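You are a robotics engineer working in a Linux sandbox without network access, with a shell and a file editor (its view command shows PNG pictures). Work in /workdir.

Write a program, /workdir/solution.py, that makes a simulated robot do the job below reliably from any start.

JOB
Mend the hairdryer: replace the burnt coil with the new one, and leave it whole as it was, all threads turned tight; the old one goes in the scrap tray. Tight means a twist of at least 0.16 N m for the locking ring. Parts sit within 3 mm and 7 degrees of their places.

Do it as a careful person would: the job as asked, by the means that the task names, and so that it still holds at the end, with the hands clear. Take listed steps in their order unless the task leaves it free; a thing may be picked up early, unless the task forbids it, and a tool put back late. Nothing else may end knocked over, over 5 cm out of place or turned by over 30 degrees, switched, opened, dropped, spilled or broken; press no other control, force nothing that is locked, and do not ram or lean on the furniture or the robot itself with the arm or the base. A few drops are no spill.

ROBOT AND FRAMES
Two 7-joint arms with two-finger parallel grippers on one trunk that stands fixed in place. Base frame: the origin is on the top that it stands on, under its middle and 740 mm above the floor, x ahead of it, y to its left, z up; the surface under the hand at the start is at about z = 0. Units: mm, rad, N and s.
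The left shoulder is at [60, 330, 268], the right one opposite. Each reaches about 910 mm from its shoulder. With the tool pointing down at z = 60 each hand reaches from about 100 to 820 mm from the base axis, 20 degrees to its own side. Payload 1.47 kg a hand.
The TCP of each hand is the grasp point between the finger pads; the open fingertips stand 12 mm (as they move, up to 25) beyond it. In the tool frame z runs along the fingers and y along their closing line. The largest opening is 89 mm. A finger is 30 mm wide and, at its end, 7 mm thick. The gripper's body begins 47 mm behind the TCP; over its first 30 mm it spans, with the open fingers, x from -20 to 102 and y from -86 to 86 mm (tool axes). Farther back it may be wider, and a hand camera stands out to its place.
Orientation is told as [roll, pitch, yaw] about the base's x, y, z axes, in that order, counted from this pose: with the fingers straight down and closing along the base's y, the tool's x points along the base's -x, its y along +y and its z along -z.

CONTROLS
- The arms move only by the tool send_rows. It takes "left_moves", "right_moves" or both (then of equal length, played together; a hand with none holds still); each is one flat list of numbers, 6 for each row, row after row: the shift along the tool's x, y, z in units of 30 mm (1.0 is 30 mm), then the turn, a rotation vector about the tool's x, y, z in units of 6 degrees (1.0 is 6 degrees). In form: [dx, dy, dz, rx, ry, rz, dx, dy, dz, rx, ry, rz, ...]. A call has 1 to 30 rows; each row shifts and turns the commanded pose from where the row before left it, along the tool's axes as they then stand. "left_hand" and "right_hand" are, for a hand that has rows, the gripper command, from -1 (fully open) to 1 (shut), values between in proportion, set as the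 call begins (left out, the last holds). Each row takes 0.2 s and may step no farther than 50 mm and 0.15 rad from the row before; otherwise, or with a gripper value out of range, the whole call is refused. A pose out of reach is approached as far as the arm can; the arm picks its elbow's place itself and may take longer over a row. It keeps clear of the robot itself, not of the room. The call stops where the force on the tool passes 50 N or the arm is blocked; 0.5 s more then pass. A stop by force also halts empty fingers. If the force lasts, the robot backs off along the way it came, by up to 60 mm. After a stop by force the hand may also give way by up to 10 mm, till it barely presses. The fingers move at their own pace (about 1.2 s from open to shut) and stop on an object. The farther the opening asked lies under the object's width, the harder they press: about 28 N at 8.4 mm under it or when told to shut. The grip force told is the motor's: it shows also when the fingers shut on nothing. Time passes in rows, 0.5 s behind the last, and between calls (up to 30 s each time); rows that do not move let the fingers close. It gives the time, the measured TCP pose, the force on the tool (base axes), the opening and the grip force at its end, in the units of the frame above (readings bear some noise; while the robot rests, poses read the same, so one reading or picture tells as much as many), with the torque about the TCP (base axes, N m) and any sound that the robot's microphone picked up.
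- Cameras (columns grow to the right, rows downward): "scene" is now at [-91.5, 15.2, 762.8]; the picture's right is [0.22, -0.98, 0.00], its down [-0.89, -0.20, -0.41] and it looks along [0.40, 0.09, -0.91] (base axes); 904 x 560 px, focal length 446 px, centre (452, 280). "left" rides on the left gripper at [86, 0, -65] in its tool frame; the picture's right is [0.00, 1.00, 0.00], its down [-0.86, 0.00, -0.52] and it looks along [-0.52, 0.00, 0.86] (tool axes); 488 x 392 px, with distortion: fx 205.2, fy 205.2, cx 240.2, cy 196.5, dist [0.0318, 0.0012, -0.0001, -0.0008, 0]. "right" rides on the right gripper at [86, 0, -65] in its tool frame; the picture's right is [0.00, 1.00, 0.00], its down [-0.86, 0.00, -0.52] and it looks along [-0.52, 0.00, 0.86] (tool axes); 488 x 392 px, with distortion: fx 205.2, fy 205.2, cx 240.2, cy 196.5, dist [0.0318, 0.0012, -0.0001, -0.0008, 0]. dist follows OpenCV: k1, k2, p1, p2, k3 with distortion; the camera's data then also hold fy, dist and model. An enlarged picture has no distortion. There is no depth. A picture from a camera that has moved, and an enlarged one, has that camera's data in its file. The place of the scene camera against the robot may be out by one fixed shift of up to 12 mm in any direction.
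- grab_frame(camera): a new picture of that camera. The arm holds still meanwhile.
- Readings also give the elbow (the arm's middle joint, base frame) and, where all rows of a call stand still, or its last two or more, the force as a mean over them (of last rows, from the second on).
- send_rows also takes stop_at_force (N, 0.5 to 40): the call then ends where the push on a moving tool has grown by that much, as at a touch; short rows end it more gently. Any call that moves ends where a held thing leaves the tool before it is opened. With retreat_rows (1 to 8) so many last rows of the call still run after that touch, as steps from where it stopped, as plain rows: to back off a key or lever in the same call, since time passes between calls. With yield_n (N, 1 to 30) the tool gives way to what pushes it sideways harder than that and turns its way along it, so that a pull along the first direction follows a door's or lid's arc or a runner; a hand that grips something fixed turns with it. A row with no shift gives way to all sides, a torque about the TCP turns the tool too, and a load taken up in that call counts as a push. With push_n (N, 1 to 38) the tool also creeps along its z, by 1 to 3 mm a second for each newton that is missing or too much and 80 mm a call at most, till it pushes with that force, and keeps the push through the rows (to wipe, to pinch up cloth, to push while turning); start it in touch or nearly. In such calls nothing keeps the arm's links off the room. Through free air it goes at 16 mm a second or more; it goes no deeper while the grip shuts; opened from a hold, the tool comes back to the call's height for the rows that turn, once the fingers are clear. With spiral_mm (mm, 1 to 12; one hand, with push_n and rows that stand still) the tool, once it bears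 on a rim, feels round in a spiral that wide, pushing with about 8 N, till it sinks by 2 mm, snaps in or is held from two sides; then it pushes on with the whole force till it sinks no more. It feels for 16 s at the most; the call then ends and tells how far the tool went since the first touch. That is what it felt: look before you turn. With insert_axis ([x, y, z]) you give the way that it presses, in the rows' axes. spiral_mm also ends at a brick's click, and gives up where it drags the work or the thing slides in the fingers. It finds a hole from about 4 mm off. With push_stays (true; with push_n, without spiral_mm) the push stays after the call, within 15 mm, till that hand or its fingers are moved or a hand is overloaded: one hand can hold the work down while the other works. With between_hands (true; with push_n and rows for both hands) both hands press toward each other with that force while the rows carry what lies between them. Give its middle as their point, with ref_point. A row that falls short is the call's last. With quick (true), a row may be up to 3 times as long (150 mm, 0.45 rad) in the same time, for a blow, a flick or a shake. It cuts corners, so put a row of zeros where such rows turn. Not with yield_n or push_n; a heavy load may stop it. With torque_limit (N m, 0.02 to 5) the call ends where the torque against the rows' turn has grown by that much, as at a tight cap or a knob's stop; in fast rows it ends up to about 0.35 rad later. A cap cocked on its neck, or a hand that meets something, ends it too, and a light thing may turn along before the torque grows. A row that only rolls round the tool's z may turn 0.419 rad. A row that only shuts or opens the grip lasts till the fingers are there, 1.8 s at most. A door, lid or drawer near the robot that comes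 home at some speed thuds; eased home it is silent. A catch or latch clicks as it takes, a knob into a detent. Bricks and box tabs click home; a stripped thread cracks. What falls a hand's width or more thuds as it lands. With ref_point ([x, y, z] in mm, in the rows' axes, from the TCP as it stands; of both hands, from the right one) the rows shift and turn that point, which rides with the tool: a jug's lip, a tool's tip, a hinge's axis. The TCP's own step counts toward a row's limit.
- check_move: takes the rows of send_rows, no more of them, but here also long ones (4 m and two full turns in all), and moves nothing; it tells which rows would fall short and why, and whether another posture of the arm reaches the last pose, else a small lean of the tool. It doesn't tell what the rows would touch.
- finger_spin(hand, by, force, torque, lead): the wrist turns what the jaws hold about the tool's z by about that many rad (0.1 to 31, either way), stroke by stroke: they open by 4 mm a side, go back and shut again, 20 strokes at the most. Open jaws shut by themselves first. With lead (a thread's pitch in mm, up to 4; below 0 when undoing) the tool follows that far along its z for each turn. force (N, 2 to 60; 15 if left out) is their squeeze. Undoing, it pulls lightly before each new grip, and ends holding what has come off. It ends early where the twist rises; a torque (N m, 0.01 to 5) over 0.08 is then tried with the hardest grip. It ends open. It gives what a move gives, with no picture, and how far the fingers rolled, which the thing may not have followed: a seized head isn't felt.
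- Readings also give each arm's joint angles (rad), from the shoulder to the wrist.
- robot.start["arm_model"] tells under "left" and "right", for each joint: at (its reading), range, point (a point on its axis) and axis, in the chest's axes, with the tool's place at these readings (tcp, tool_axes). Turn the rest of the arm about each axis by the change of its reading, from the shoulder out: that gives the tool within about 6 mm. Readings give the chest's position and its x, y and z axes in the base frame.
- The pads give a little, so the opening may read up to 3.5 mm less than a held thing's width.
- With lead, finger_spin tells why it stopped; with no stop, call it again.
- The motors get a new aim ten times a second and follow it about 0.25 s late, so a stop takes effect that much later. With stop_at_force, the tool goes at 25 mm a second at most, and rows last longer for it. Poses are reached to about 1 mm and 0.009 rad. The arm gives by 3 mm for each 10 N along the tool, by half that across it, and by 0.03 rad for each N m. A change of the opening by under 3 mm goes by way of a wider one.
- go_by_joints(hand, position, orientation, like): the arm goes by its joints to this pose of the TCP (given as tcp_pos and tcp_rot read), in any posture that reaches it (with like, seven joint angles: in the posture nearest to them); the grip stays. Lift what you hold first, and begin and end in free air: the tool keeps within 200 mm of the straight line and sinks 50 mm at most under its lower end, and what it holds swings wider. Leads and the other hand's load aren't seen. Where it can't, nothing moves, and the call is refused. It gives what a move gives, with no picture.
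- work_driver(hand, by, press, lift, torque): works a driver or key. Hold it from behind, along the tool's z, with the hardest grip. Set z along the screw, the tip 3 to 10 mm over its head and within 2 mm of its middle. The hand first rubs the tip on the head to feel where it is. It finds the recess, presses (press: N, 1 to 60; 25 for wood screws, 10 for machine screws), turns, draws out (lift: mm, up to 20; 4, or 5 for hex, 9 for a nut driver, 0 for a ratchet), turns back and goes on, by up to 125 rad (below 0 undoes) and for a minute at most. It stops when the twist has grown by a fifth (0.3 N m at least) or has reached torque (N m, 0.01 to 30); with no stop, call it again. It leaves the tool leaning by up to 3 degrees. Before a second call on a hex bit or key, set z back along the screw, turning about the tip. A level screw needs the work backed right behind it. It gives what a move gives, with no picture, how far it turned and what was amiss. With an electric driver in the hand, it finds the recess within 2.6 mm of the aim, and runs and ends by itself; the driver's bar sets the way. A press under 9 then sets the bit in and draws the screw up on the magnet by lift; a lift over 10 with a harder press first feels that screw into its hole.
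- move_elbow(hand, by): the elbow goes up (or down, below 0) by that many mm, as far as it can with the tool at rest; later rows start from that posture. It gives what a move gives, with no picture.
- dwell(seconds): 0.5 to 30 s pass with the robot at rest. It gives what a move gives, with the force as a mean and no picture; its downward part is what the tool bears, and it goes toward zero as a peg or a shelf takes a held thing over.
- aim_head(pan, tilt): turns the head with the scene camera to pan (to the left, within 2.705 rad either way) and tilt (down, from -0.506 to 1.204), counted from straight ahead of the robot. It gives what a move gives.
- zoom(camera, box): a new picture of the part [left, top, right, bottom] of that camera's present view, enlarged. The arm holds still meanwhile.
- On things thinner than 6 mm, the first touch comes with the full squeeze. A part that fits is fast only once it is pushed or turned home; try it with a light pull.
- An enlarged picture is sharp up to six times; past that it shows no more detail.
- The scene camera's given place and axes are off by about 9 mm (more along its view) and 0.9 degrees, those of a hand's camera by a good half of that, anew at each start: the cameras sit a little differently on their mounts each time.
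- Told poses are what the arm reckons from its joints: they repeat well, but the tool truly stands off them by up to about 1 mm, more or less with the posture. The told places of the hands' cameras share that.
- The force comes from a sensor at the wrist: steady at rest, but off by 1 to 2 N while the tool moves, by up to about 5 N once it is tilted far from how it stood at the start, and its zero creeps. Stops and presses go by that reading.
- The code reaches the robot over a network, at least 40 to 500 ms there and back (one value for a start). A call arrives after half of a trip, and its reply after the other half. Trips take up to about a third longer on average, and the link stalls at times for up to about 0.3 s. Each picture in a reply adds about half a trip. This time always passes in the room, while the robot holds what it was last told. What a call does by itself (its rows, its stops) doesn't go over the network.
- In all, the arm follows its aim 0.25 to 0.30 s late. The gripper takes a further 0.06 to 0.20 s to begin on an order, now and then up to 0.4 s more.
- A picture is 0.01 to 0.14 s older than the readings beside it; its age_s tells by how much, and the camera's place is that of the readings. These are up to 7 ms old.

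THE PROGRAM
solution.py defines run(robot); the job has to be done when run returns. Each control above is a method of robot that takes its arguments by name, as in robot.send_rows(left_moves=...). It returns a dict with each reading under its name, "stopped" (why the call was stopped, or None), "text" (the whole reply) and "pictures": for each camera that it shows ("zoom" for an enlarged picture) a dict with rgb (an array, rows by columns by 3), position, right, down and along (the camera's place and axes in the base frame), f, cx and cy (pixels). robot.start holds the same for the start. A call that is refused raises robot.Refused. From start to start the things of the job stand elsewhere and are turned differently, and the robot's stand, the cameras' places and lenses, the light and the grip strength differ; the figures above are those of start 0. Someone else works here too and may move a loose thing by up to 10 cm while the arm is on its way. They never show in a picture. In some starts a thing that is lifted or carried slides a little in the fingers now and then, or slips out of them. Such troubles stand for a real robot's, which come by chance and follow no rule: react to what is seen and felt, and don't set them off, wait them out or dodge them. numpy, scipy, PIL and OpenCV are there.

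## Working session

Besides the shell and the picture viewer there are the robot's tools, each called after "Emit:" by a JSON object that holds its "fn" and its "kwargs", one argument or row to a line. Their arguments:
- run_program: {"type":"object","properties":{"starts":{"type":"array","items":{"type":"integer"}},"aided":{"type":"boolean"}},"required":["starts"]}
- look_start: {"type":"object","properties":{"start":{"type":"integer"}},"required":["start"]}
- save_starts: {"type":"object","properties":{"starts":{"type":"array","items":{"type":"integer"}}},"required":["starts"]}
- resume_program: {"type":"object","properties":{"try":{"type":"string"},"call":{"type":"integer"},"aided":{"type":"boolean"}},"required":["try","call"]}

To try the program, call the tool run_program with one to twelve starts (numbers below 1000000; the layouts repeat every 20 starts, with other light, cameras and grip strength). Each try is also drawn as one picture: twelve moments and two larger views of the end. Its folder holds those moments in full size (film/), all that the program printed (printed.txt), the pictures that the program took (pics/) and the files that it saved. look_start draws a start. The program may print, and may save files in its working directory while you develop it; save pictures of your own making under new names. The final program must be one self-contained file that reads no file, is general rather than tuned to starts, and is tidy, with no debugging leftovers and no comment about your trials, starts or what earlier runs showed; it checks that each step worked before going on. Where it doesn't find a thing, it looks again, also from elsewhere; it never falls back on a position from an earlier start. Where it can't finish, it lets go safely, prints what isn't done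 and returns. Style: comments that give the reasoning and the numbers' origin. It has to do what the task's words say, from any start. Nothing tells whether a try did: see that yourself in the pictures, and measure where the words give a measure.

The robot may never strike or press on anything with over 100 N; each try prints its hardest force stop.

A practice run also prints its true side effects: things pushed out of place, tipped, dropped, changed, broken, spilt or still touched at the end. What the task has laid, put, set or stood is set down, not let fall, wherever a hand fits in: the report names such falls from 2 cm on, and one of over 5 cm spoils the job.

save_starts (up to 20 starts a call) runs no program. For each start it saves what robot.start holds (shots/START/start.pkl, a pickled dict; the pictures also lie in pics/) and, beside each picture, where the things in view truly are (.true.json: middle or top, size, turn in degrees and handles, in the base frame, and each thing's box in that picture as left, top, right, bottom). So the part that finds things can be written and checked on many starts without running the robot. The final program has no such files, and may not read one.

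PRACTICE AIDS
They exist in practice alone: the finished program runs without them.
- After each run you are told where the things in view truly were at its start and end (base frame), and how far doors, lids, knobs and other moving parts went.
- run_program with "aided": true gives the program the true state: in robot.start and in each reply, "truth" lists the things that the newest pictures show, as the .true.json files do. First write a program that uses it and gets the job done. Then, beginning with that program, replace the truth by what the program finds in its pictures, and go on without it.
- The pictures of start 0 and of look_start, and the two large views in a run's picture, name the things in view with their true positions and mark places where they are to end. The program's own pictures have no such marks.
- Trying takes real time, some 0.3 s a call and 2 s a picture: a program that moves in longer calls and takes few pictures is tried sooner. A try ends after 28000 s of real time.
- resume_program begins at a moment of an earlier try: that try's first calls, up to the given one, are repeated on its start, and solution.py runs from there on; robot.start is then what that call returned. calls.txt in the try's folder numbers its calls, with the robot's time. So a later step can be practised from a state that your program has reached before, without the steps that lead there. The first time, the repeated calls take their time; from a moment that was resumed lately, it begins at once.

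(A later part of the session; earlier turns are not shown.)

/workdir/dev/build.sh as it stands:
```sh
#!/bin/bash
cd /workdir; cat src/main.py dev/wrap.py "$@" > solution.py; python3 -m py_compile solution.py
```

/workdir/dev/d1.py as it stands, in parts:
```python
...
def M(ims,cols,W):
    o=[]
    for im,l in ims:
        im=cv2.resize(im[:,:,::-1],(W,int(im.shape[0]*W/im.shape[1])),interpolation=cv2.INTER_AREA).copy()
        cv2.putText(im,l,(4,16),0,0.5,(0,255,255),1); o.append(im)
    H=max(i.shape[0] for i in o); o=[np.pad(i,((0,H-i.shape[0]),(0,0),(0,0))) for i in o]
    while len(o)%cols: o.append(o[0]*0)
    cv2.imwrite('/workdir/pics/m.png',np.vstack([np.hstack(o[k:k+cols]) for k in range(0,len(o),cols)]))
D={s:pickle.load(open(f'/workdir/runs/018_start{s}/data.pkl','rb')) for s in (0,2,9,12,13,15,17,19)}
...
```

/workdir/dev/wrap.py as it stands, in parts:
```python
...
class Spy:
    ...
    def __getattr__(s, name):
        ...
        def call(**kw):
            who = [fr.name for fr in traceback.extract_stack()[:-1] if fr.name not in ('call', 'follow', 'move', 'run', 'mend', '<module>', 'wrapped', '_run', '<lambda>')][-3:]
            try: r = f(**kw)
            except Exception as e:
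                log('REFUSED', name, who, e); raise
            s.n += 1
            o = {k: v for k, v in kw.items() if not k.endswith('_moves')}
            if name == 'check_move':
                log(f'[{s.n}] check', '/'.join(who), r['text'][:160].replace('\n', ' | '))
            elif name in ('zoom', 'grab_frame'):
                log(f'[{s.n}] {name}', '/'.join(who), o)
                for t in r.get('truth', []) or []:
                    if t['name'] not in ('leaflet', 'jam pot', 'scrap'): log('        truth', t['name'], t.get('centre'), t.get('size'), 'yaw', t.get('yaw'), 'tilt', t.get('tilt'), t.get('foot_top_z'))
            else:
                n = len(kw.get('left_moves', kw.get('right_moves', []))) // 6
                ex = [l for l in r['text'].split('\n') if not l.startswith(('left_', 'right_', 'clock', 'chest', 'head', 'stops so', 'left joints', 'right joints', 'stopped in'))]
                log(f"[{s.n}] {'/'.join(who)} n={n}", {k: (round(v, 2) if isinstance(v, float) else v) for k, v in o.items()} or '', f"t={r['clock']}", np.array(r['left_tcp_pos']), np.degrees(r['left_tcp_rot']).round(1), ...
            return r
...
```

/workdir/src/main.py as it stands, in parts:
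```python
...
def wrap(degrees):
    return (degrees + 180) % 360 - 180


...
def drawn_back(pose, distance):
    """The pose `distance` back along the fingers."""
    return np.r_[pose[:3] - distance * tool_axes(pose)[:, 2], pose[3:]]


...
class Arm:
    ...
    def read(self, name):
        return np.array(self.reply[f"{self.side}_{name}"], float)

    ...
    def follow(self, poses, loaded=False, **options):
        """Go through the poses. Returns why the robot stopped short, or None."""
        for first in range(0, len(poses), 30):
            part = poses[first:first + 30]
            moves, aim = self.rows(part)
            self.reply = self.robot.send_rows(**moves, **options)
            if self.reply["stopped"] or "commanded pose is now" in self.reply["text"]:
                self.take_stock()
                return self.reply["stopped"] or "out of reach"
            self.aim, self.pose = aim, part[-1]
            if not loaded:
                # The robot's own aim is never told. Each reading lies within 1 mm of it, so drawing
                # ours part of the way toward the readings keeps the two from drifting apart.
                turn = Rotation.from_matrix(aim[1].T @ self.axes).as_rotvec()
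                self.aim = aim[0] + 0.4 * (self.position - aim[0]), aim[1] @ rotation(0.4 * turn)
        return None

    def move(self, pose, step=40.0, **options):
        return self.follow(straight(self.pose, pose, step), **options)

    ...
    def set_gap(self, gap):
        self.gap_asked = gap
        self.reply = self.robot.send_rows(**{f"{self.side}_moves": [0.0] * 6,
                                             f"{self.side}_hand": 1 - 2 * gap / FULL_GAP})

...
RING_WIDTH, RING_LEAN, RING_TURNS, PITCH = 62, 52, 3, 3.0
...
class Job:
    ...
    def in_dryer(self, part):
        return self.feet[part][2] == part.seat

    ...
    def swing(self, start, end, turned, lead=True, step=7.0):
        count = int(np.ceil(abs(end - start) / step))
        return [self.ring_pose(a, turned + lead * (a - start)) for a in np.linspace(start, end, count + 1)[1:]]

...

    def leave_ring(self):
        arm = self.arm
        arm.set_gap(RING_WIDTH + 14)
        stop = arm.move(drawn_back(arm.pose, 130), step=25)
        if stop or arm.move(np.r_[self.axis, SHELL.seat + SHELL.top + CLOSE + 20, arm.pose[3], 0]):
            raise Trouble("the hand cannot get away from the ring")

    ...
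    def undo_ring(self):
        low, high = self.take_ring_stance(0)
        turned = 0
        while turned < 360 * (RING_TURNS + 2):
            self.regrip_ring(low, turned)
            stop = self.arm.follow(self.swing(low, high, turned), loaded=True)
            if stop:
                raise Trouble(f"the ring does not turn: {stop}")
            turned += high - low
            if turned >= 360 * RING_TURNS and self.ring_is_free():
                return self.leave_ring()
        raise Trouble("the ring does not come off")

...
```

Emit:
{"fn": "run_program", "kwargs": {
  "starts": [1,2,9,15],
  "aided": true
}}

```text
start 1: the program crashed; ended at 169 s after 79 calls; force stops 0; side effects: none; picture: runs/019_start1/film.png
truly, at the start (base frame, mm): coil middle [91.0, 150.0, 27.0], turned -108.0 degrees; rear shell middle [350.0, 173.0, 114.0], turned -135.0 degrees; locking ring middle [350.0, 173.0, 74.0], turned -135.0 degrees; scrap top [235.0, -58.0, 4.0], turned -25.0 degrees; leaflet middle [562.0, -34.0, 133.0], turned -135.0 degrees; scrap tray middle [235.0, -58.0, 15.0], turned -25.0 degrees; jam pot middle [385.0, 477.0, 18.0], turned -149.0 degrees
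truly, at the end (base frame, mm): coil middle [91.0, 150.0, 27.0], turned -108.0 degrees; rear shell middle [350.0, 173.0, 114.0], turned -135.0 degrees; locking ring middle [350.0, 173.0, 83.0], turned -46.0 degrees; scrap top [235.0, -58.0, 4.0], turned -25.0 degrees; leaflet middle [562.0, -34.0, 133.0], turned -135.0 degrees; scrap tray middle [235.0, -58.0, 15.0], turned -25.0 degrees; jam pot middle [385.0, 477.0, 18.0], turned -149.0 degrees
Traceback (most recent call last):
  File "solution.py", line 848, in run
    try: _run(Spy(robot))
         ~~~~^^^^^^^^^^^^
  File "solution.py", line 800, in run
    job.mend()
    ~~~~~~~~^^
  File "solution.py", line 786, in mend
    self.pick(part)
    ~~~~~~~~~^^^^^^
  File "solution.py", line 720, in pick
    for height, reach in ((FAR, 115), (CLOSE, 20))[self.in_dryer(part):]:
                         ~~~~~~~~~~~~~~~~~~~~~~~~~^^^^^^^^^^^^^^^^^^^^^^
TypeError: slice indices must be integers or None or have an __index__ method

start 2: the program crashed; ended at 169 s after 79 calls; force stops 0; side effects: none; picture: runs/019_start2/film.png
truly, at the start (base frame, mm): coil middle [221.0, 133.0, 27.0], turned -88.0 degrees; rear shell middle [421.0, 244.0, 114.0], turned -135.0 degrees; locking ring middle [421.0, 244.0, 74.0], turned -135.0 degrees; scrap top [305.0, 16.0, 4.0], turned 150.0 degrees; leaflet middle [511.0, -63.0, 133.0], turned -132.0 degrees; scrap tray middle [305.0, 16.0, 15.0], turned 150.0 degrees; jam pot middle [456.0, 548.0, 18.0], turned -149.0 degrees
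truly, at the end (base frame, mm): coil middle [221.0, 133.0, 27.0], turned -88.0 degrees; rear shell middle [421.0, 244.0, 114.0], turned -135.0 degrees; locking ring middle [420.0, 244.0, 83.0], turned -46.0 degrees; scrap top [305.0, 16.0, 4.0], turned 150.0 degrees; scrap tray middle [305.0, 16.0, 15.0], turned 150.0 degrees; leaflet middle [511.0, -63.0, 133.0], turned -132.0 degrees; jam pot middle [456.0, 548.0, 18.0], turned -149.0 degrees
Traceback (most recent call last):
  File "solution.py", line 848, in run
    try: _run(Spy(robot))
         ~~~~^^^^^^^^^^^^
  File "solution.py", line 800, in run
    job.mend()
    ~~~~~~~~^^
  File "solution.py", line 786, in mend
    self.pick(part)
    ~~~~~~~~~^^^^^^
  File "solution.py", line 720, in pick
    for height, reach in ((FAR, 115), (CLOSE, 20))[self.in_dryer(part):]:
                         ~~~~~~~~~~~~~~~~~~~~~~~~~^^^^^^^^^^^^^^^^^^^^^^
TypeError: slice indices must be integers or None or have an __index__ method

start 9: the program crashed; ended at 165 s after 80 calls; force stops 0; side effects: none; picture: runs/019_start9/film.png
truly, at the start (base frame, mm): coil middle [375.0, -10.0, 27.0], turned 11.0 degrees; rear shell middle [350.0, 173.0, 114.0], turned -135.0 degrees; locking ring middle [350.0, 173.0, 74.0], turned -135.0 degrees; scrap top [131.0, -145.0, 4.0], turned -135.0 degrees; leaflet middle [510.0, -178.0, 133.0], turned -135.0 degrees; scrap tray middle [131.0, -145.0, 15.0], turned -135.0 degrees; jam pot middle [385.0, 477.0, 18.0], turned -149.0 degrees
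truly, at the end (base frame, mm): coil middle [375.0, -10.0, 27.0], turned 11.0 degrees; rear shell middle [350.0, 173.0, 114.0], turned -135.0 degrees; locking ring middle [350.0, 173.0, 83.0], turned -43.0 degrees; scrap top [131.0, -145.0, 4.0], turned -135.0 degrees; jam pot middle [385.0, 477.0, 18.0], turned -149.0 degrees; leaflet middle [510.0, -178.0, 133.0], turned -135.0 degrees; scrap tray middle [131.0, -145.0, 15.0], turned -135.0 degrees
Traceback (most recent call last):
  File "solution.py", line 848, in run
    try: _run(Spy(robot))
         ~~~~^^^^^^^^^^^^
  File "solution.py", line 800, in run
    job.mend()
    ~~~~~~~~^^
  File "solution.py", line 786, in mend
    self.pick(part)
    ~~~~~~~~~^^^^^^
  File "solution.py", line 720, in pick
    for height, reach in ((FAR, 115), (CLOSE, 20))[self.in_dryer(part):]:
                         ~~~~~~~~~~~~~~~~~~~~~~~~~^^^^^^^^^^^^^^^^^^^^^^
TypeError: slice indices must be integers or None or have an __index__ method

start 15: the program crashed; ended at 203 s after 82 calls; force stops 0; side effects: none; picture: runs/019_start15/film.png
truly, at the start (base frame, mm): coil middle [212.0, 197.0, 27.0], turned 174.0 degrees; rear shell middle [279.0, 102.0, 114.0], turned -135.0 degrees; locking ring middle [279.0, 102.0, 74.0], turned -135.0 degrees; scrap top [101.0, -111.0, 4.0], turned 135.0 degrees; leaflet middle [512.0, -43.0, 133.0], turned -118.0 degrees; jam pot middle [315.0, 407.0, 18.0], turned -149.0 degrees
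truly, at the end (base frame, mm): coil middle [212.0, 197.0, 27.0], turned 174.0 degrees; rear shell middle [279.0, 102.0, 114.0], turned -135.0 degrees; locking ring middle [280.0, 102.0, 83.0], turned -93.0 degrees; scrap top [101.0, -111.0, 4.0], turned 135.0 degrees; leaflet middle [512.0, -43.0, 133.0], turned -118.0 degrees; jam pot middle [315.0, 407.0, 18.0], turned -149.0 degrees; scrap tray middle [101.0, -111.0, 15.0], turned 135.0 degrees
Traceback (most recent call last):
  File "solution.py", line 848, in run
    try: _run(Spy(robot))
         ~~~~^^^^^^^^^^^^
  File "solution.py", line 800, in run
    job.mend()
    ~~~~~~~~^^
  File "solution.py", line 786, in mend
    self.pick(part)
    ~~~~~~~~~^^^^^^
  File "solution.py", line 720, in pick
    for height, reach in ((FAR, 115), (CLOSE, 20))[self.in_dryer(part):]:
                         ~~~~~~~~~~~~~~~~~~~~~~~~~^^^^^^^^^^^^^^^^^^^^^^
TypeError: slice indices must be integers or None or have an __index__ method
```

```bash
cd /workdir; grep -v "truth" runs/019_start15/log.txt | cut -c1-260 | sed -n '1,48p;84,102p'
```

```text
[1] _run_code/survey/stand_aside n=5  t=1.9 [343.3 310.  335. ] [ 0.  -0.1 -0.1] F [-0.1, -0.3, -0.1] T [0.05, -0.02, 0.0] gap 88.8 0.1  
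[2] _run_code/survey/stand_aside n=8  t=5.3 [343.3 310.1 335. ] [ 0.  -0.1 -0.1] F [0.2, -0.2, -0.1] T [0.02, 0.03, 0.0] gap 88.8 0.0  
[3] _run_code/survey/stand_aside n=1  t=6.5 [342.8 310.6 349.5] [ 0.  -0.1 -0.1] F [-0.1, 0.2, 0.1] T [-0.04, -0.03, 0.0] gap 88.8 0.0  
[4] _run_code/survey/stand_aside n=30  t=13.5 [369.5 397.2 350.1] [   0.2   -0.2 -142. ] F [-0.4, 0.1, -0.2] T [-0.02, -0.06, 0.0] gap 88.8 0.1  
[5] _run_code/survey/stand_aside n=1  t=14.7 [370.1 399.7 350. ] [   0.     0.1 -135.2] F [0.1, -0.4, 0.1] T [0.06, 0.01, 0.0] gap 88.8 0.0  
[6] grab_frame _run_code/survey/picture {'camera': 'scene'}
[7] zoom survey/find_dryer/zoom {'camera': 'scene', 'box': [178, 147, 474, 331]}
       match_by_size grille_shade 0.86 [279.64 111.26 165.12] 0
[8] zoom survey/find_new_coil/zoom {'camera': 'scene', 'box': [72, 242, 223, 335]}
       match star_shade 0.10 [292.8  416.65  54.  ] 8
[9] zoom survey/find_new_coil/zoom {'camera': 'scene', 'box': [201, 257, 352, 350]}
       match star_shade 0.83 [218.16 206.63  54.  ] 56
[10] survey/calibrate/travel n=29  t=25.0 [286.6 114.6 293.1] [ 0.1 -0.2 36.7] F [-0.3, -0.4, -0.4] T [0.06, -0.04, 0.0] gap 88.8 0.0  
[11] zoom survey/calibrate/zoom {'camera': 'left', 'box': [152, 96, 326, 236]}
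       match_by_size grille_shade 0.89 [278.97 104.8  148.9 ] 0
[12] survey/calibrate/travel n=5  t=27.9 [278.4 104.8 199.1] [ 0.1  0.2 36.2] F [0.0, 0.0, 0.0] T [-0.01, -0.01, 0.0] gap 88.8 0.1  
[13] zoom survey/calibrate/zoom {'camera': 'left', 'box': [148, 147, 331, 294]}
       match_by_size grille_shade 0.87 [279.49 104.96 147.44] 0
[14] survey/calibrate/travel n=24  t=34.6 [279.8 104.7 199. ] [   0.     0.1 -143.5] F [-0.2, -0.1, 0.1] T [0.01, -0.05, 0.0] gap 88.8 0.0  
[15] zoom survey/calibrate/zoom {'camera': 'left', 'box': [139, 140, 340, 301]}
       match_by_size grille_shade 0.86 [279.73  99.31 147.44] 0
       match leaflet_shade 0.84 [445.11  25.94   0.  ] 331
[16] check undo_ring/take_ring_stance/can_follow every row is in reach
[17] undo_ring/take_ring_stance/set_gap n=1 {'left_hand': -0.71} t=37.8 [279.8 104.8 198.9] [   0.     0.1 -143.4] F [0.0, 0.1, -0.2] T [-0.02, 0.0, 0.0] gap 75.8 0.0  
[18] undo_ring/take_ring_stance/travel n=3  t=39.6 [279.6 102.9 199.2] [  -0.1    0.2 -123.5] F [0.0, 0.0, 0.3] T [0.0, 0.0, 0.0] gap 75.8 0.0  
[19] _run_code/undo_ring/take_ring_stance n=7  t=42.0 [341.  193.4 160. ] [   0.2  -52.3 -124.1] F [-0.1, -0.4, 0.0] T [0.0, -0.03, -0.02] gap 75.8 0.2  
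[20] _run_code/undo_ring/take_ring_stance n=3  t=43.6 [300.2 133.9 105.2] [   0.   -52.3 -124. ] F [0.0, -0.4, -0.1] T [0.01, 0.01, -0.05] gap 75.8 0.1  
[21] _run_code/undo_ring/take_ring_stance n=8 {'stop_at_force': 10} t=46.2 [283.8 108.   80.2] [  -0.1  -51.9 -123.7] F [-0.4, -0.3, -0.2] T [-0.01, -0.04, 0.01] gap 75.8 0.1  
[22] _run_code/undo_ring/regrip_ring n=6  t=48.4 [287.5 103.9  80.7] [  -0.2  -51.7 -163.6] F [0.0, -0.6, 0.4] T [0.05, -0.07, -0.07] gap 75.8 0.2  
[23] undo_ring/regrip_ring/set_gap n=1 {'left_hand': -0.26} t=50.5 [287.  104.4  80.5] [  -0.3  -51.9 -163.5] F [-0.1, -0.4, 0.6] T [0.2, -0.05, -0.1] gap 61.0 12.5  
[24] _run_module_as_main/_run_code/undo_ring n=12  t=53.9 [278.4 110.   80.9] [ -0.5 -52.2 -83.4] F [-1.5, 3.8, 2.3] T [-0.03, 0.07, -0.04] gap 61.0 13.3  
[25] undo_ring/regrip_ring/set_gap n=1 {'left_hand': -0.64} t=56.0 [278.4 110.   80.9] [ -0.4 -52.2 -83.5] F [0.2, -0.1, 0.0] T [-0.01, 0.02, -0.03] gap 72.5 0.0  
[26] _run_code/undo_ring/regrip_ring n=12  t=59.4 [286.9 104.2  81.5] [   0.5  -52.  -164.1] F [0.0, -0.4, 0.2] T [0.02, -0.05, -0.05] gap 72.5 0.1  
[27] undo_ring/regrip_ring/set_gap n=1 {'left_hand': -0.26} t=61.0 [286.4 104.5  81.2] [   0.3  -52.1 -163.9] F [0.0, 0.0, 0.6] T [0.06, -0.04, -0.06] gap 61.0 14.7  
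[28] _run_module_as_main/_run_code/undo_ring n=12  t=64.5 [278.3 109.8  81.7] [  0.1 -52.2 -83.7] F [-2.3, 2.9, 1.8] T [-0.05, -0.19, -0.02] gap 61.0 14.6  
[29] undo_ring/regrip_ring/set_gap n=1 {'left_hand': -0.64} t=66.1 [278.1 108.8  81.7] [  0.2 -52.1 -83.8] F [-0.1, -0.2, -0.1] T [-0.02, 0.01, 0.0] gap 72.9 0.0  
[30] _run_code/undo_ring/regrip_ring n=12  t=69.5 [286.3 104.2  81.1] [   0.2  -52.1 -163.8] F [0.2, -0.5, 0.6] T [0.04, -0.08, -0.08] gap 72.9 0.0  
[31] undo_ring/regrip_ring/set_gap n=1 {'left_hand': -0.26} t=71.7 [286.2 104.5  81.1] [   0.   -52.1 -163.6] F [-0.3, -0.2, 0.3] T [0.02, -0.06, -0.05] gap 60.3 13.4  
[32] _run_module_as_main/_run_code/undo_ring n=12  t=75.1 [278.3 109.5  81.6] [  0.  -52.1 -83.7] F [-1.9, 0.5, 0.1] T [0.01, -0.03, 0.03] gap 60.3 14.0  
[33] undo_ring/regrip_ring/set_gap n=1 {'left_hand': -0.64} t=76.7 [278.6 109.5  82.3] [  0.1 -52.1 -83.9] F [-0.3, 0.0, -0.1] T [-0.03, -0.02, 0.02] gap 72.9 0.0  
[34] _run_code/undo_ring/regrip_ring n=12  t=80.2 [286.5 103.9  82.3] [  -0.5  -51.9 -163.6] F [-0.3, -0.3, 0.3] T [0.01, -0.09, -0.04] gap 72.9 0.1  
[35] undo_ring/regrip_ring/set_gap n=1 {'left_hand': -0.26} t=82.3 [286.6 104.4  82. ] [  -0.2  -52.  -163.5] F [0.0, -0.4, 0.5] T [0.02, -0.07, -0.06] gap 61.4 16.1  
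[36] _run_module_as_main/_run_code/undo_ring n=12  t=85.7 [278.3 110.1  82.6] [ -0.3 -52.1 -83.4] F [-2.0, 3.0, 2.0] T [-0.02, 0.0, -0.04] gap 61.4 16.6  
[37] undo_ring/regrip_ring/set_gap n=1 {'left_hand': -0.64} t=87.8 [278.2 110.1  82.6] [ -0.2 -52.1 -83.4] F [0.3, -0.3, 0.0] T [0.0, 0.03, -0.04] gap 72.9 0.1  
[38] _run_code/undo_ring/regrip_ring n=12  t=91.2 [286.  104.4  82.7] [   0.1  -52.  -163.8] F [0.0, -0.1, 0.5] T [0.0, -0.07, -0.02] gap 72.9 0.1  
[39] undo_ring/regrip_ring/set_gap n=1 {'left_hand': -0.26} t=93.4 [286.  104.3  82.7] [   0.1  -52.  -163.7] F [-0.2, -0.3, 0.8] T [0.0, -0.09, -0.03] gap 60.3 13.8  
[40] _run_module_as_main/_run_code/undo_ring n=12  t=96.8 [278.4 109.7  83.4] [ -0.1 -52.1 -83.7] F [-3.7, -0.5, 1.9] T [-0.01, 0.04, -0.04] gap 60.3 13.8  
[41] undo_ring/regrip_ring/set_gap n=1 {'left_hand': -0.64} t=99.1 [278.4 109.7  83.4] [  0.1 -52.  -83.8] F [-0.2, -0.2, 0.3] T [0.03, 0.0, 0.02] gap 72.9 0.0  
[77] _run_code/undo_ring/ring_is_free n=1  t=195.9 [279.1 109.5  91.7] [ -0.1 -51.9 -83.8] F [-0.3, -0.5, -0.5] T [-0.02, -0.02, 0.03] gap 60.7 13.7  
[78] _run_code/undo_ring/ring_is_free n=1  t=197.1 [278.9 109.5  88.3] [ -0.1 -51.9 -83.8] F [-0.3, -0.2, -0.9] T [-0.09, -0.04, 0.03] gap 60.7 13.8  
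[79] undo_ring/leave_ring/set_gap n=1 {'left_hand': -0.71} t=198.7 [278.9 109.4  88.2] [ -0.1 -51.9 -83.8] F [-0.6, -0.6, -0.4] T [-0.02, -0.05, 0.07] gap 75.8 0.0  
[80] _run_code/undo_ring/leave_ring n=6  t=200.1 [276.2 129.1 104.3] [ -0.1 -52.  -83.8] F [-0.9, -0.5, -0.4] T [-0.02, -0.08, 0.1] gap 75.8 0.0  left hand out of reach, approached as far as the arm can: row 2 (row 2: the arm would meet the robot's body; short
[81] _run_code/undo_ring/leave_ring n=7  t=201.4 [276.4 130.4 105.3] [  0.2 -51.5 -84. ] F [-0.3, -0.2, -0.7] T [-0.08, -0.02, 0.02] gap 75.8 0.0  left hand out of reach, approached as far as the arm can: row 1 (row 1: the arm would meet the robot's body; shor
[82] _run_code/pick/set_gap n=1 {'left_hand': -0.66} t=203.1 [276.5 130.2 105.5] [  0.3 -51.5 -84.1] F [-0.1, -0.6, -0.1] T [0.02, 0.0, 0.01] gap 74.4 0.1  
Traceback (most recent call last):
  File "solution.py", line 848, in run
    try: _run(Spy(robot))
         ~~~~^^^^^^^^^^^^
  File "solution.py", line 800, in run
    job.mend()
    ~~~~~~~~^^
  File "solution.py", line 786, in mend
    self.pick(part)
    ~~~~~~~~~^^^^^^
  File "solution.py", line 720, in pick
    for height, reach in ((FAR, 115), (CLOSE, 20))[self.in_dryer(part):]:
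                         ~~~~~~~~~~~~~~~~~~~~~~~~~^^^^^^^^^^^^^^^^^^^^^^
```

```bash
cd /workdir; grep -h "out of reach" runs/*/log.txt | sed 's/.*left hand out/left hand out/' | cut -c1-420 | sort | uniq | head -5; python3 - <<'E'
s=open('src/main.py').read()
s=s.replace("""if self.reply["stopped"] or "commanded pose is now" in self.reply["text"]:""","""if self.reply["stopped"] or "out of reach" in self.reply["text"]:""")
s=s.replace("return self.feet[part][2] == part.seat","return bool(self.feet[part][2] == part.seat)")
s=s.replace("""    def leave_ring(self):
        arm = self.arm
        arm.set_gap(RING_WIDTH + 14)
        stop = arm.move(drawn_back(arm.pose, 130), step=25)
""","""    def leave_ring(self, azimuth, turned):
        arm = self.arm
        arm.set_gap(RING_WIDTH + 14)
        stop = arm.follow(self.swing(arm.pose[3] - 180, azimuth, turned, lead=False))
        stop = stop or arm.move(drawn_back(arm.pose, 130), step=25)
""")
s=s.replace("return self.leave_ring()","return self.leave_ring((low + high) / 2, turned)")
s=s.replace("count = int(np.ceil(abs(end - start) / step))","count = max(int(np.ceil(abs(end - start) / step)), 1)")
open('src/main.py','w').write(s)
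s=open('dev/wrap.py').read()
s=s.replace("'_run', '<lambda>')","'_run', '<lambda>', '_run_code', '_run_module_as_main', 'run_path', '_run_module_code')").replace("[:300])","[:600])")
open('dev/wrap.py','w').write(s)
E
dev/build.sh; cat > dev/mock.py <<'E'
# crude dry run to catch Python errors: perfect arm, recorded pictures replaced by true answers
E
```

```text
[1] _run_code/survey/stand_aside n=5  t=1.7 [343.6 405.4 351.6] [0. 0. 0.] F [-0.3, 0.0, 0.2] T [0.01, -0.04, 0.0] gap 88.8 0.1  right hand out of reach, approached as far as the arm can: row 5 (row 5: the arm is stretched; short by 21.0 mm and 0.0 rad)
left hand out of reach, approached as far as the arm can: row 1 (row 1: the arm would meet the robot's body; short by 36.0 mm and 0.122 rad)
left hand out of reach, approached as far as the arm can: row 10 (row 10: the arm would meet the other arm; short by 11.0 mm and 0.0 rad)
left hand out of reach, approached as far as the arm can: row 2 (row 2: the arm would meet the robot's body; short by 18.0 mm and 0.0 rad)
left hand out of reach, approached as far as the arm can: row 3 (row 3: the arm would meet the robot's body; short by 35.0 mm and 0.0 rad)
```

Emit:
{"fn": "run_program", "kwargs": {
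  "starts": [1,2,9,15],
  "aided": true
}}

```text
start 1: the program ran to its end; ended at 223 s after 120 calls; force stops 0; side effects: none; picture: runs/020_start1/film.png
truly, at the start (base frame, mm): coil middle [91.0, 150.0, 27.0], turned -108.0 degrees; rear shell middle [350.0, 173.0, 114.0], turned -135.0 degrees; locking ring middle [350.0, 173.0, 74.0], turned -135.0 degrees; scrap top [235.0, -58.0, 4.0], turned -25.0 degrees; leaflet middle [562.0, -34.0, 133.0], turned -135.0 degrees; scrap tray middle [235.0, -58.0, 15.0], turned -25.0 degrees; jam pot middle [385.0, 477.0, 18.0], turned -149.0 degrees
truly, at the end (base frame, mm): coil middle [91.0, 150.0, 27.0], turned -108.0 degrees; heat shield middle [455.0, 115.0, 28.0], turned -105.0 degrees; fan motor middle [455.0, 115.0, 74.0], turned -105.0 degrees; fan wheel middle [455.0, 115.0, 89.0], turned -105.0 degrees; rear shell middle [407.0, 278.0, 39.0], turned -99.0 degrees; locking ring middle [407.0, 278.0, 9.0], turned -10.0 degrees; burnt coil middle [350.0, 173.0, 72.0], turned -135.0 degrees; scrap top [235.0, -58.0, 4.0], turned -25.0 degrees; scrap tray middle [235.0, -58.0, 15.0], turned -25.0 degrees; leaflet middle [562.0, -34.0, 133.0], turned -135.0 degrees; jam pot middle [385.0, 477.0, 18.0], turned -149.0 degrees
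Not done: the burnt coil is not in sight.

start 2: the program ran to its end; ended at 2 s after 1 calls; force stops 0; side effects: none; picture: runs/020_start2/film.png
truly, at the start (base frame, mm): coil middle [221.0, 133.0, 27.0], turned -88.0 degrees; rear shell middle [421.0, 244.0, 114.0], turned -135.0 degrees; locking ring middle [421.0, 244.0, 74.0], turned -135.0 degrees; scrap top [305.0, 16.0, 4.0], turned 150.0 degrees; leaflet middle [511.0, -63.0, 133.0], turned -132.0 degrees; scrap tray middle [305.0, 16.0, 15.0], turned 150.0 degrees; jam pot middle [456.0, 548.0, 18.0], turned -149.0 degrees
truly, at the end (base frame, mm): coil middle [221.0, 133.0, 27.0], turned -88.0 degrees; rear shell middle [421.0, 244.0, 114.0], turned -135.0 degrees; locking ring middle [421.0, 244.0, 74.0], turned -135.0 degrees; scrap top [305.0, 16.0, 4.0], turned 150.0 degrees; jam pot middle [456.0, 548.0, 18.0], turned -149.0 degrees; leaflet middle [511.0, -63.0, 133.0], turned -132.0 degrees
Not done: the arms cannot get out of the head camera's way: out of reach.

start 9: the program ran to its end; ended at 213 s after 121 calls; force stops 0; side effects: none; picture: runs/020_start9/film.png
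truly, at the start (base frame, mm): coil middle [375.0, -10.0, 27.0], turned 11.0 degrees; rear shell middle [350.0, 173.0, 114.0], turned -135.0 degrees; locking ring middle [350.0, 173.0, 74.0], turned -135.0 degrees; scrap top [131.0, -145.0, 4.0], turned -135.0 degrees; leaflet middle [510.0, -178.0, 133.0], turned -135.0 degrees; scrap tray middle [131.0, -145.0, 15.0], turned -135.0 degrees; jam pot middle [385.0, 477.0, 18.0], turned -149.0 degrees
truly, at the end (base frame, mm): coil middle [375.0, -10.0, 27.0], turned 11.0 degrees; heat shield middle [468.0, 145.0, 28.0], turned -130.0 degrees; fan motor middle [468.0, 145.0, 74.0], turned -130.0 degrees; fan wheel middle [468.0, 145.0, 89.0], turned -130.0 degrees; rear shell middle [408.0, 279.0, 39.0], turned -99.0 degrees; locking ring middle [408.0, 278.0, 9.0], turned -98.0 degrees; burnt coil middle [350.0, 173.0, 72.0], turned -135.0 degrees; scrap top [131.0, -145.0, 4.0], turned -135.0 degrees; jam pot middle [385.0, 477.0, 18.0], turned -149.0 degrees; leaflet middle [510.0, -178.0, 133.0], turned -135.0 degrees; scrap tray middle [131.0, -145.0, 15.0], turned -135.0 degrees
Not done: the burnt coil is not in sight.

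start 15: the program ran to its end; ended at 312 s after 147 calls; force stops 0; side effects: none; picture: runs/020_start15/film.png
truly, at the start (base frame, mm): coil middle [212.0, 197.0, 27.0], turned 174.0 degrees; rear shell middle [279.0, 102.0, 114.0], turned -135.0 degrees; locking ring middle [279.0, 102.0, 74.0], turned -135.0 degrees; scrap top [101.0, -111.0, 4.0], turned 135.0 degrees; leaflet middle [512.0, -43.0, 133.0], turned -118.0 degrees; jam pot middle [315.0, 407.0, 18.0], turned -149.0 degrees
truly, at the end (base frame, mm): coil middle [263.0, 216.0, 27.0], turned 174.0 degrees; heat shield middle [319.0, -32.0, 28.0], turned -158.0 degrees; fan motor middle [319.0, -32.0, 74.0], turned -158.0 degrees; fan wheel middle [318.0, -32.0, 89.0], turned -158.0 degrees; rear shell middle [337.0, 208.0, 39.0], turned -83.0 degrees; locking ring middle [337.0, 207.0, 9.0], turned -41.0 degrees; burnt coil middle [103.0, -116.0, 31.0], turned -174.0 degrees; scrap top [101.0, -111.0, 4.0], turned 135.0 degrees; scrap tray middle [101.0, -111.0, 15.0], turned 135.0 degrees; leaflet middle [512.0, -43.0, 133.0], turned -118.0 degrees
Not done: the new coil is not in sight.
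```

```bash
cd /workdir; sed -n '/leave_ring/,$p' runs/020_start15/log.txt | grep -v "truth \(scrap\|locking\|fan\)" | cut -c1-330; grep -B1 -A8 "star_shade" runs/020_start1/log.txt | tail -4;  grep "star_shade" runs/020_start9/log.txt
```

```text
[79] undo_ring/leave_ring/set_gap n=1 {'left_hand': -0.71} t=196.2 [278.6 109.7  88.3] [  0.4 -52.1 -84.5] F [-0.5, -0.4, -0.5] T [-0.04, -0.04, 0.05] gap 75.8 0.1  
[80] undo_ring/leave_ring n=6  t=198.4 [283.6 108.2  88.6] [  -0.2  -52.  -123.6] F [-0.8, -0.7, -0.5] T [-0.02, -0.04, 0.02] gap 75.8 0.1  
[81] undo_ring/leave_ring n=6  t=200.6 [340.4 192.8 169.2] [  -0.2  -51.9 -124. ] F [-0.5, -0.3, -0.6] T [-0.06, -0.01, 0.01] gap 75.8 0.0  
[82] undo_ring/leave_ring n=7  t=203.0 [279.1 101.3 219.4] [   0.3    0.3 -123.7] F [-0.3, -0.6, -0.2] T [0.09, -0.04, -0.01] gap 75.8 0.1  
[83] pick/set_gap n=1 {'left_hand': -0.66} t=204.7 [279.4 101.4 219.2] [   0.2    0.3 -123.8] F [-0.6, -0.4, -0.2] T [0.06, -0.09, 0.0] gap 73.6 0.0  
[84] check pick/choose_grip/can_follow every row is in reach
[85] pick/look_at/travel n=15  t=209.2 [280.1 101.6 198.9] [ -0.1  -0.1 133.8] F [-0.6, -0.1, 0.0] T [0.01, -0.11, 0.0] gap 73.6 0.0  
[86] zoom pick/look_at/zoom {'camera': 'left', 'box': [164, 154, 323, 281]}
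        truth coil [212.0, 197.0, 27.0] [41.0, 41.0, 54.0] yaw 174.0 tilt 0 [0.0, 54.0]
        truth rear shell [279.0, 102.0, 114.0] [54.0, 54.0, 78.0] yaw -135.0 tilt 0 [75.0, 153.0]
       match grille_shade 0.85 [279.53 101.85 153.  ] 0
[87] pick/settle n=1  t=211.2 [279.5 102.  189.3] [ -0.2  -0.1 133.8] F [-0.7, -0.3, -0.2] T [0.04, -0.12, -0.01] gap 73.6 0.0  
[88] pick n=10 {'stop_at_force': 5} t=214.2 [279.3 102.3 140. ] [  0.3   0.1 133.9] F [-0.5, 0.0, -0.5] T [0.0, -0.08, 0.0] gap 73.6 0.0  
[89] pick/set_gap n=1 {'left_hand': 0.12} t=216.1 [279.4 102.2 140.3] [  0.3   0.2 133.9] F [-0.4, -0.1, 0.1] T [0.04, -0.05, 0.0] gap 50.0 28.0  
[90] grab_frame pick/picture {'camera': 'left'}
        truth coil [212.0, 197.0, 27.0] [41.0, 41.0, 54.0] yaw 174.0 tilt 0 [0.0, 54.0]
        truth rear shell [279.0, 103.0, 114.0] [54.0, 54.0, 78.0] yaw -135.0 tilt 0 [75.0, 153.0]
[91] pick n=18 {'stop_at_force': 12} t=221.5 [279.5 101.9 229.9] [  0.3   0.2 133.9] F [-0.5, -0.2, -0.2] T [0.02, -0.08, 0.0] gap 50.0 28.0  
[92] check put/choose_grip/can_follow every row is in reach
[93] put/travel n=14  t=225.8 [337.1 207.5  99.9] [  -0.4    0.1 -173.9] F [-0.4, -0.6, -0.3] T [0.09, -0.07, 0.0] gap 50.0 28.3  
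[94] put/settle n=1  t=227.0 [337.9 207.3  95.2] [   0.1   -0.2 -173.9] F [-0.4, -0.3, -0.9] T [0.05, -0.06, 0.0] gap 50.0 28.6  
[95] put/settle n=1  t=228.2 [337.8 207.3  95.3] [   0.1   -0.2 -173.9] F [-0.4, -0.3, -0.8] T [0.05, -0.07, 0.0] gap 50.0 27.2  
[96] put/settle n=1  t=229.4 [337.8 207.4  95.3] [   0.1   -0.2 -173.9] F [-0.6, -0.3, -0.9] T [0.04, -0.1, 0.0] gap 50.0 28.0  
[97] grab_frame put/picture {'camera': 'left'}
        truth coil [212.0, 197.0, 27.0] [41.0, 41.0, 54.0] yaw 174.0 tilt 0 [0.0, 54.0]
        truth heat shield [279.0, 102.0, 77.0] [41.0, 41.0, 55.0] yaw -135.0 tilt 0 [49.0, 104.0]
        truth rear shell [337.0, 208.0, 69.0] [54.0, 54.0, 78.0] yaw -83.0 tilt 0 [30.0, 108.0]
[98] put n=12 {'stop_at_force': 4} t=233.5 [337.4 207.5  65.1] [   0.1   -0.2 -173.9] F [-0.4, 0.1, 0.4] T [-0.01, -0.07, 0.0] gap 50.0 27.1 STOP stopped in row 12 (left hand): the force on the tool changed by as much as was asked; the commanded pose now lies on the row's line, as far along as the tool got 
[99] put/set_gap n=1 {'left_hand': -0.66} t=235.4 [337.4 207.5  65.1] [   0.1   -0.2 -173.9] F [-0.4, -0.3, -0.1] T [0.04, -0.06, -0.01] gap 74.0 0.1  
[100] put n=4  t=237.2 [336.9 207.5 123.9] [  -0.3    0.1 -173.9] F [-0.3, -0.4, -0.5] T [0.06, -0.06, 0.0] gap 74.0 0.1  
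[101] put/look_at/travel n=1  t=238.4 [336.8 207.4 124.1] [  -0.4    0.  -173.9] F [-0.6, -0.2, 0.0] T [0.04, -0.1, -0.01] gap 74.0 0.1  
[102] zoom put/look_at/zoom {'camera': 'left', 'box': [173, 159, 315, 273]}
        truth coil [212.0, 197.0, 27.0] [41.0, 41.0, 54.0] yaw 174.0 tilt 0 [0.0, 54.0]
        truth heat shield [279.0, 102.0, 77.0] [41.0, 41.0, 55.0] yaw -135.0 tilt 0 [49.0, 104.0]
        truth rear shell [337.0, 208.0, 39.0] [54.0, 54.0, 78.0] yaw -83.0 tilt 0 [0.0, 78.0]
       match grille_shade 0.81 [337.23 207.15  78.  ] 0
[103] pick/set_gap n=1 {'left_hand': -0.46} t=240.8 [336.8 207.5 124. ] [   0.1   -0.2 -173.9] F [-0.5, -0.1, -0.1] T [0.02, -0.08, -0.01] gap 64.8 0.0  
[104] check pick/choose_grip/can_follow every row is in reach
[105] pick/look_at/travel n=12  t=244.6 [279.5 101.7 191.3] [ -0.2   0.3 134.1] F [-0.3, -0.4, -0.4] T [0.07, -0.05, 0.0] gap 64.8 0.2  
[106] zoom pick/look_at/zoom {'camera': 'left', 'box': [164, 154, 322, 281]}
        truth coil [212.0, 197.0, 27.0] [41.0, 41.0, 54.0] yaw 174.0 tilt 0 [0.0, 54.0]
        truth heat shield [279.0, 102.0, 77.0] [41.0, 41.0, 55.0] yaw -135.0 tilt 0 [49.0, 104.0]
        truth rear shell [337.0, 208.0, 39.0] [54.0, 54.0, 78.0] yaw -83.0 tilt 0 [0.0, 78.0]
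       match fan_shade 0.70 [279.41 102.27 145.  ] 0
[107] pick/settle n=1  t=246.6 [279.1 102.3 180.8] [  0.1  -0.1 134.2] F [-0.5, 0.0, 0.1] T [0.0, -0.08, -0.01] gap 64.8 0.0  
[108] pick n=15 {'stop_at_force': 5} t=250.6 [279.5 102.6 106.6] [  0.1  -0.1 134.2] F [-0.8, -0.4, -0.1] T [0.05, -0.12, 0.0] gap 64.8 0.2  
[109] pick/set_gap n=1 {'left_hand': 0.33} t=252.6 [279.4 102.2 106.8] [  0.1  -0.1 134.2] F [-0.5, 0.1, 0.1] T [0.0, -0.07, 0.0] gap 40.7 27.8  
[110] grab_frame pick/picture {'camera': 'left'}
        truth coil [212.0, 197.0, 27.0] [41.0, 41.0, 54.0] yaw 174.0 tilt 0 [0.0, 54.0]
        truth heat shield [279.0, 102.0, 77.0] [41.0, 41.0, 55.0] yaw -135.0 tilt 0 [49.0, 104.0]
        truth rear shell [337.0, 208.0, 39.0] [54.0, 54.0, 78.0] yaw -83.0 tilt 0 [0.0, 78.0]
[111] pick n=12 {'stop_at_force': 12} t=256.7 [279.6 102.2 167.4] [  0.1   0.  134.2] F [-0.7, -0.2, -0.6] T [0.03, -0.11, 0.0] gap 40.7 27.8  
[112] check put/choose_grip/can_follow every row is in reach
[113] put/travel n=10  t=260.4 [318.1 -32.9  83. ] [ -0.1   0.  110.2] F [-0.6, -0.4, -1.0] T [0.06, -0.08, 0.0] gap 40.7 27.8  
[114] put/settle n=1  t=261.6 [318.6 -32.   77.8] [  0.   -0.1 110.2] F [-0.3, -0.3, -0.9] T [0.05, -0.05, 0.0] gap 40.7 27.8  
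[115] grab_frame put/picture {'camera': 'left'}
        truth coil [212.0, 197.0, 27.0] [41.0, 41.0, 54.0] yaw 174.0 tilt 0 [0.0, 54.0]
        truth heat shield [318.0, -31.0, 48.0] [41.0, 41.0, 55.0] yaw -159.0 tilt 0 [20.0, 75.0]
        truth rear shell [337.0, 208.0, 39.0] [54.0, 54.0, 78.0] yaw -83.0 tilt 0 [0.0, 78.0]
[116] put n=8 {'stop_at_force': 4} t=265.1 [318.4 -32.9  57.8] [ -0.1  -0.1 110.7] F [-0.3, 0.1, 1.0] T [0.04, -0.03, 0.0] gap 40.7 28.2 STOP stopped in row 8 (left hand): the force on the tool changed by as much as was asked; the commanded pose now lies on the row's line, as far along as the tool got 
[117] put/set_gap n=1 {'left_hand': -0.46} t=266.8 [318.5 -32.9  57.8] [  0.   -0.1 110.7] F [-0.1, -0.2, 0.2] T [0.03, -0.02, 0.0] gap 64.8 0.1  
[118] put n=6  t=269.0 [318.4 -32.4 142. ] [ -0.1   0.  110.7] F [-0.8, -0.1, -0.1] T [0.02, -0.12, -0.01] gap 64.8 0.0  
[119] put/look_at/travel n=1  t=270.2 [318.6 -32.4 142.1] [  0.   -0.1 110.7] F [-0.6, -0.3, -0.4] T [0.05, -0.1, -0.01] gap 64.8 0.1  
[120] zoom put/look_at/zoom {'camera': 'left', 'box': [173, 160, 314, 274]}
        truth coil [212.0, 197.0, 27.0] [41.0, 41.0, 54.0] yaw 174.0 tilt 0 [0.0, 54.0]
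        truth heat shield [319.0, -32.0, 28.0] [41.0, 41.0, 55.0] yaw -158.0 tilt 0 [0.0, 55.0]
        truth rear shell [337.0, 208.0, 39.0] [54.0, 54.0, 78.0] yaw -83.0 tilt 0 [0.0, 78.0]
       match fan_shade 0.75 [318.2  -32.71  96.  ] 0
[121] pick/set_gap n=1 {'left_hand': -0.28} t=272.3 [318.6 -32.3 142.1] [  0.   -0.1 110.7] F [-0.6, -0.2, -0.3] T [0.03, -0.09, -0.01] gap 57.0 0.1  
[122] check pick/choose_grip/can_follow every row is in reach
[123] pick/look_at/travel n=6  t=275.1 [279.7 102.9 144.5] [  0.2   0.3 133.8] F [-0.7, -0.2, 0.1] T [0.03, -0.11, 0.0] gap 57.0 0.1  
[124] zoom pick/look_at/zoom {'camera': 'left', 'box': [164, 153, 323, 281]}
        truth coil [212.0, 197.0, 27.0] [41.0, 41.0, 54.0] yaw 174.0 tilt 0 [0.0, 54.0]
        truth heat shield [319.0, -32.0, 28.0] [41.0, 41.0, 55.0] yaw -158.0 tilt 0 [0.0, 55.0]
        truth rear shell [337.0, 208.0, 39.0] [54.0, 54.0, 78.0] yaw -83.0 tilt 0 [0.0, 78.0]
        truth burnt coil [279.0, 102.0, 72.0] [41.0, 41.0, 54.0] yaw -135.0 tilt 0 [45.0, 99.0]
       match star_shade 0.49 [279.3  102.09  99.  ] 44
[125] pick/settle n=1  t=277.0 [279.3 102.4 135.1] [  0.1   0.  133.6] F [-0.5, 0.0, -0.1] T [-0.01, -0.07, 0.0] gap 57.0 0.2  
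[126] pick n=7 {'stop_at_force': 5} t=279.4 [278.8 102.3 104.1] [  0.1   0.  134.1] F [-0.3, -0.3, 0.2] T [0.04, -0.04, 0.0] gap 57.0 0.0  
[127] pick/set_gap n=1 {'left_hand': 0.51} t=281.2 [278.9 102.4 104.4] [  0.1   0.1 134.1] F [-0.4, -0.2, 0.1] T [0.05, -0.06, 0.0] gap 32.6 26.2  
[128] grab_frame pick/picture {'camera': 'left'}
        truth coil [212.0, 197.0, 27.0] [41.0, 41.0, 54.0] yaw 174.0 tilt 0 [0.0, 54.0]
        truth heat shield [319.0, -32.0, 28.0] [41.0, 41.0, 55.0] yaw -158.0 tilt 0 [0.0, 55.0]
        truth rear shell [337.0, 208.0, 39.0] [54.0, 54.0, 78.0] yaw -83.0 tilt 0 [0.0, 78.0]
        truth burnt coil [279.0, 102.0, 72.0] [41.0, 41.0, 54.0] yaw -135.0 tilt 0 [45.0, 99.0]
[129] pick n=8 {'stop_at_force': 12} t=284.5 [279.2 102.  143.5] [  0.1   0.1 134.1] F [-0.8, -0.3, -0.5] T [0.05, -0.12, -0.01] gap 32.6 26.1  
[130] check put/choose_grip/can_follow every row is in reach
[131] put/travel n=15  t=289.1 [ 102.7 -115.1   86.7] [-0.1 -0.2 95.6] F [-0.3, 0.1, -0.5] T [-0.01, -0.04, -0.01] gap 32.6 25.4  
[132] put/settle n=1  t=290.3 [ 103.6 -116.    83.2] [-0.1 -0.2 95.6] F [-0.6, 0.0, -0.3] T [0.0, -0.08, 0.0] gap 32.6 25.6  
[133] put/settle n=1  t=291.5 [ 103.6 -116.    83.1] [-0.1 -0.2 95.6] F [-0.8, 0.0, -0.5] T [0.0, -0.11, -0.01] gap 32.6 25.4  
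[134] put/settle n=1  t=292.7 [ 103.5 -116.    83.1] [-0.1 -0.2 95.6] F [-0.5, 0.0, -0.4] T [0.0, -0.08, -0.01] gap 32.6 26.1  
[135] grab_frame put/picture {'camera': 'left'}
        truth coil [212.0, 197.0, 27.0] [41.0, 41.0, 54.0] yaw 174.0 tilt 0 [0.0, 54.0]
        truth heat shield [319.0, -32.0, 28.0] [41.0, 41.0, 55.0] yaw -158.0 tilt 0 [0.0, 55.0]
        truth rear shell [337.0, 208.0, 39.0] [54.0, 54.0, 78.0] yaw -83.0 tilt 0 [0.0, 78.0]
        truth burnt coil [104.0, -116.0, 51.0] [41.0, 41.0, 54.0] yaw -174.0 tilt 0 [23.0, 78.0]
[136] put n=8 {'stop_at_force': 4} t=296.1 [ 102.7 -116.    63.4] [ 0.1  0.2 95.6] F [0.0, -0.1, 0.1] T [0.0, -0.03, -0.01] gap 32.6 26.0 STOP stopped in row 8 (left hand): the force on the tool changed by as much as was asked; the commanded pose now lies on the row's line, as far along as the tool got 
[137] put/set_gap n=1 {'left_hand': -0.28} t=297.8 [ 103.3 -115.7   63.1] [ 0.1  0.2 95.6] F [-0.4, -0.3, 0.1] T [0.05, -0.06, 0.0] gap 57.4 0.1  
[138] put n=3  t=299.4 [ 102.5 -115.3  103.7] [-0.1  0.1 95.5] F [-0.6, 0.4, -0.2] T [-0.03, -0.09, -0.02] gap 57.4 0.0  
[139] put/look_at/travel n=1  t=300.6 [ 103.2 -116.2  103.7] [-0.1  0.  95.5] F [-0.4, 0.0, -0.1] T [-0.01, -0.06, 0.0] gap 57.4 0.1  
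[140] zoom put/look_at/zoom {'camera': 'left', 'box': [173, 161, 314, 274]}
        truth coil [212.0, 197.0, 27.0] [41.0, 41.0, 54.0] yaw 174.0 tilt 0 [0.0, 54.0]
        truth heat shield [319.0, -32.0, 28.0] [41.0, 41.0, 55.0] yaw -158.0 tilt 0 [0.0, 55.0]
        truth rear shell [337.0, 208.0, 39.0] [54.0, 54.0, 78.0] yaw -83.0 tilt 0 [0.0, 78.0]
        truth burnt coil [103.0, -116.0, 31.0] [41.0, 41.0, 54.0] yaw -174.0 tilt 0 [4.0, 58.0]
       match star_shade 0.59 [ 102.96 -116.21   58.  ] 8
[141] pick/set_gap n=1 {'left_hand': -0.28} t=302.6 [ 103.2 -116.2  103.7] [-0.1  0.  95.5] F [-0.2, 0.0, -0.2] T [0.0, -0.02, -0.01] gap 57.4 0.1  
[142] check pick/choose_grip/can_follow every row is in reach
[143] pick/look_at/travel n=16  t=307.4 [211.  195.  193.7] [  0.    0.  152.8] F [-0.3, -0.7, 0.3] T [0.1, -0.06, -0.01] gap 57.4 0.1  
[144] zoom pick/look_at/zoom {'camera': 'left', 'box': [84, 38, 401, 293]}
        truth coil [212.0, 197.0, 27.0] [41.0, 41.0, 54.0] yaw 174.0 tilt 0 [0.0, 54.0]
        truth heat shield [319.0, -32.0, 28.0] [41.0, 41.0, 55.0] yaw -158.0 tilt 0 [0.0, 55.0]
        truth rear shell [337.0, 208.0, 39.0] [54.0, 54.0, 78.0] yaw -83.0 tilt 0 [0.0, 78.0]
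        truth burnt coil [103.0, -116.0, 31.0] [41.0, 41.0, 54.0] yaw -174.0 tilt 0 [4.0, 58.0]
       match star_shade 0.78 [212.23 196.26  54.  ] 52
[145] check pick/choose_grip/can_follow every row is in reach
[146] pick/look_at/travel n=5  t=310.9 [212.8 196.4 100.1] [  0.1  -0.1 153.6] F [-0.6, 0.0, 0.1] T [0.0, -0.08, 0.0] gap 57.4 0.1  
[147] zoom pick/look_at/zoom {'camera': 'left', 'box': [164, 153, 323, 281]}
        truth coil [263.0, 216.0, 27.0] [41.0, 41.0, 54.0] yaw 174.0 tilt 0 [0.0, 54.0]
        truth heat shield [319.0, -32.0, 28.0] [41.0, 41.0, 55.0] yaw -158.0 tilt 0 [0.0, 55.0]
        truth rear shell [337.0, 208.0, 39.0] [54.0, 54.0, 78.0] yaw -83.0 tilt 0 [0.0, 78.0]
        truth burnt coil [103.0, -116.0, 31.0] [41.0, 41.0, 54.0] yaw -174.0 tilt 0 [4.0, 58.0]
       match star_shade 0.08 [192.23 176.55  54.  ] 20
PRINT Not done: the new coil is not in sight.
--
        truth scrap tray [235.0, -58.0, 15.0] [130.0, 110.0, 30.0] yaw -25.0 tilt 0 [0.0, 30.0]
       match star_shade 0.40 [350.32 173.2   99.  ] 44
PRINT Not done: the burnt coil is not in sight.
       match star_shade 0.14 [370.1  455.48  54.  ] 0
       match star_shade 0.83 [357.88  -3.85  54.  ] 12
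       match star_shade 0.39 [349.87 173.56  99.  ] 44
```

```bash
cd /workdir; cat > dev/m.py <<'E'
import sys,glob,cv2,numpy as np
# m.py cols width run_start:num[,num..] ...   (num<0 counts from the end)
ims=[]; W=int(sys.argv[2]); cols=int(sys.argv[1])
for a in sys.argv[3:]:
    r,ns=a.split(':'); run,st=r.split('_'); d=f'/workdir/runs/{int(run):03d}_start{st}/pics'
    al=sorted(glob.glob(d+'/*.png'))
    for n in ns.split(','):
        fs=al if n=='all' else [al[int(n)]] if int(n)<0 else glob.glob(f'{d}/{int(n):03d}_*.png')
        for f in fs:
            im=cv2.imread(f); im=cv2.resize(im,(W,int(im.shape[0]*W/im.shape[1])),interpolation=cv2.INTER_AREA)
            cv2.putText(im,r+' '+f.split('/')[-1][:-4],(4,16),0,0.5,(0,255,255),1); ims.append(im)
H=max(i.shape[0] for i in ims); ims=[np.pad(i,((0,H-i.shape[0]),(0,0),(0,0))) for i in ims]
while len(ims)%cols: ims.append(ims[0]*0)
cv2.imwrite('/workdir/pics/m.png',np.vstack([np.hstack(ims[k:k+cols]) for k in range(0,len(ims),cols)]))
E
python3 dev/m.py 4 420 20_1:-1 20_9:-1 20_15:-6,-5,-4,-3,-2,-1
```

```text
(no output)
```

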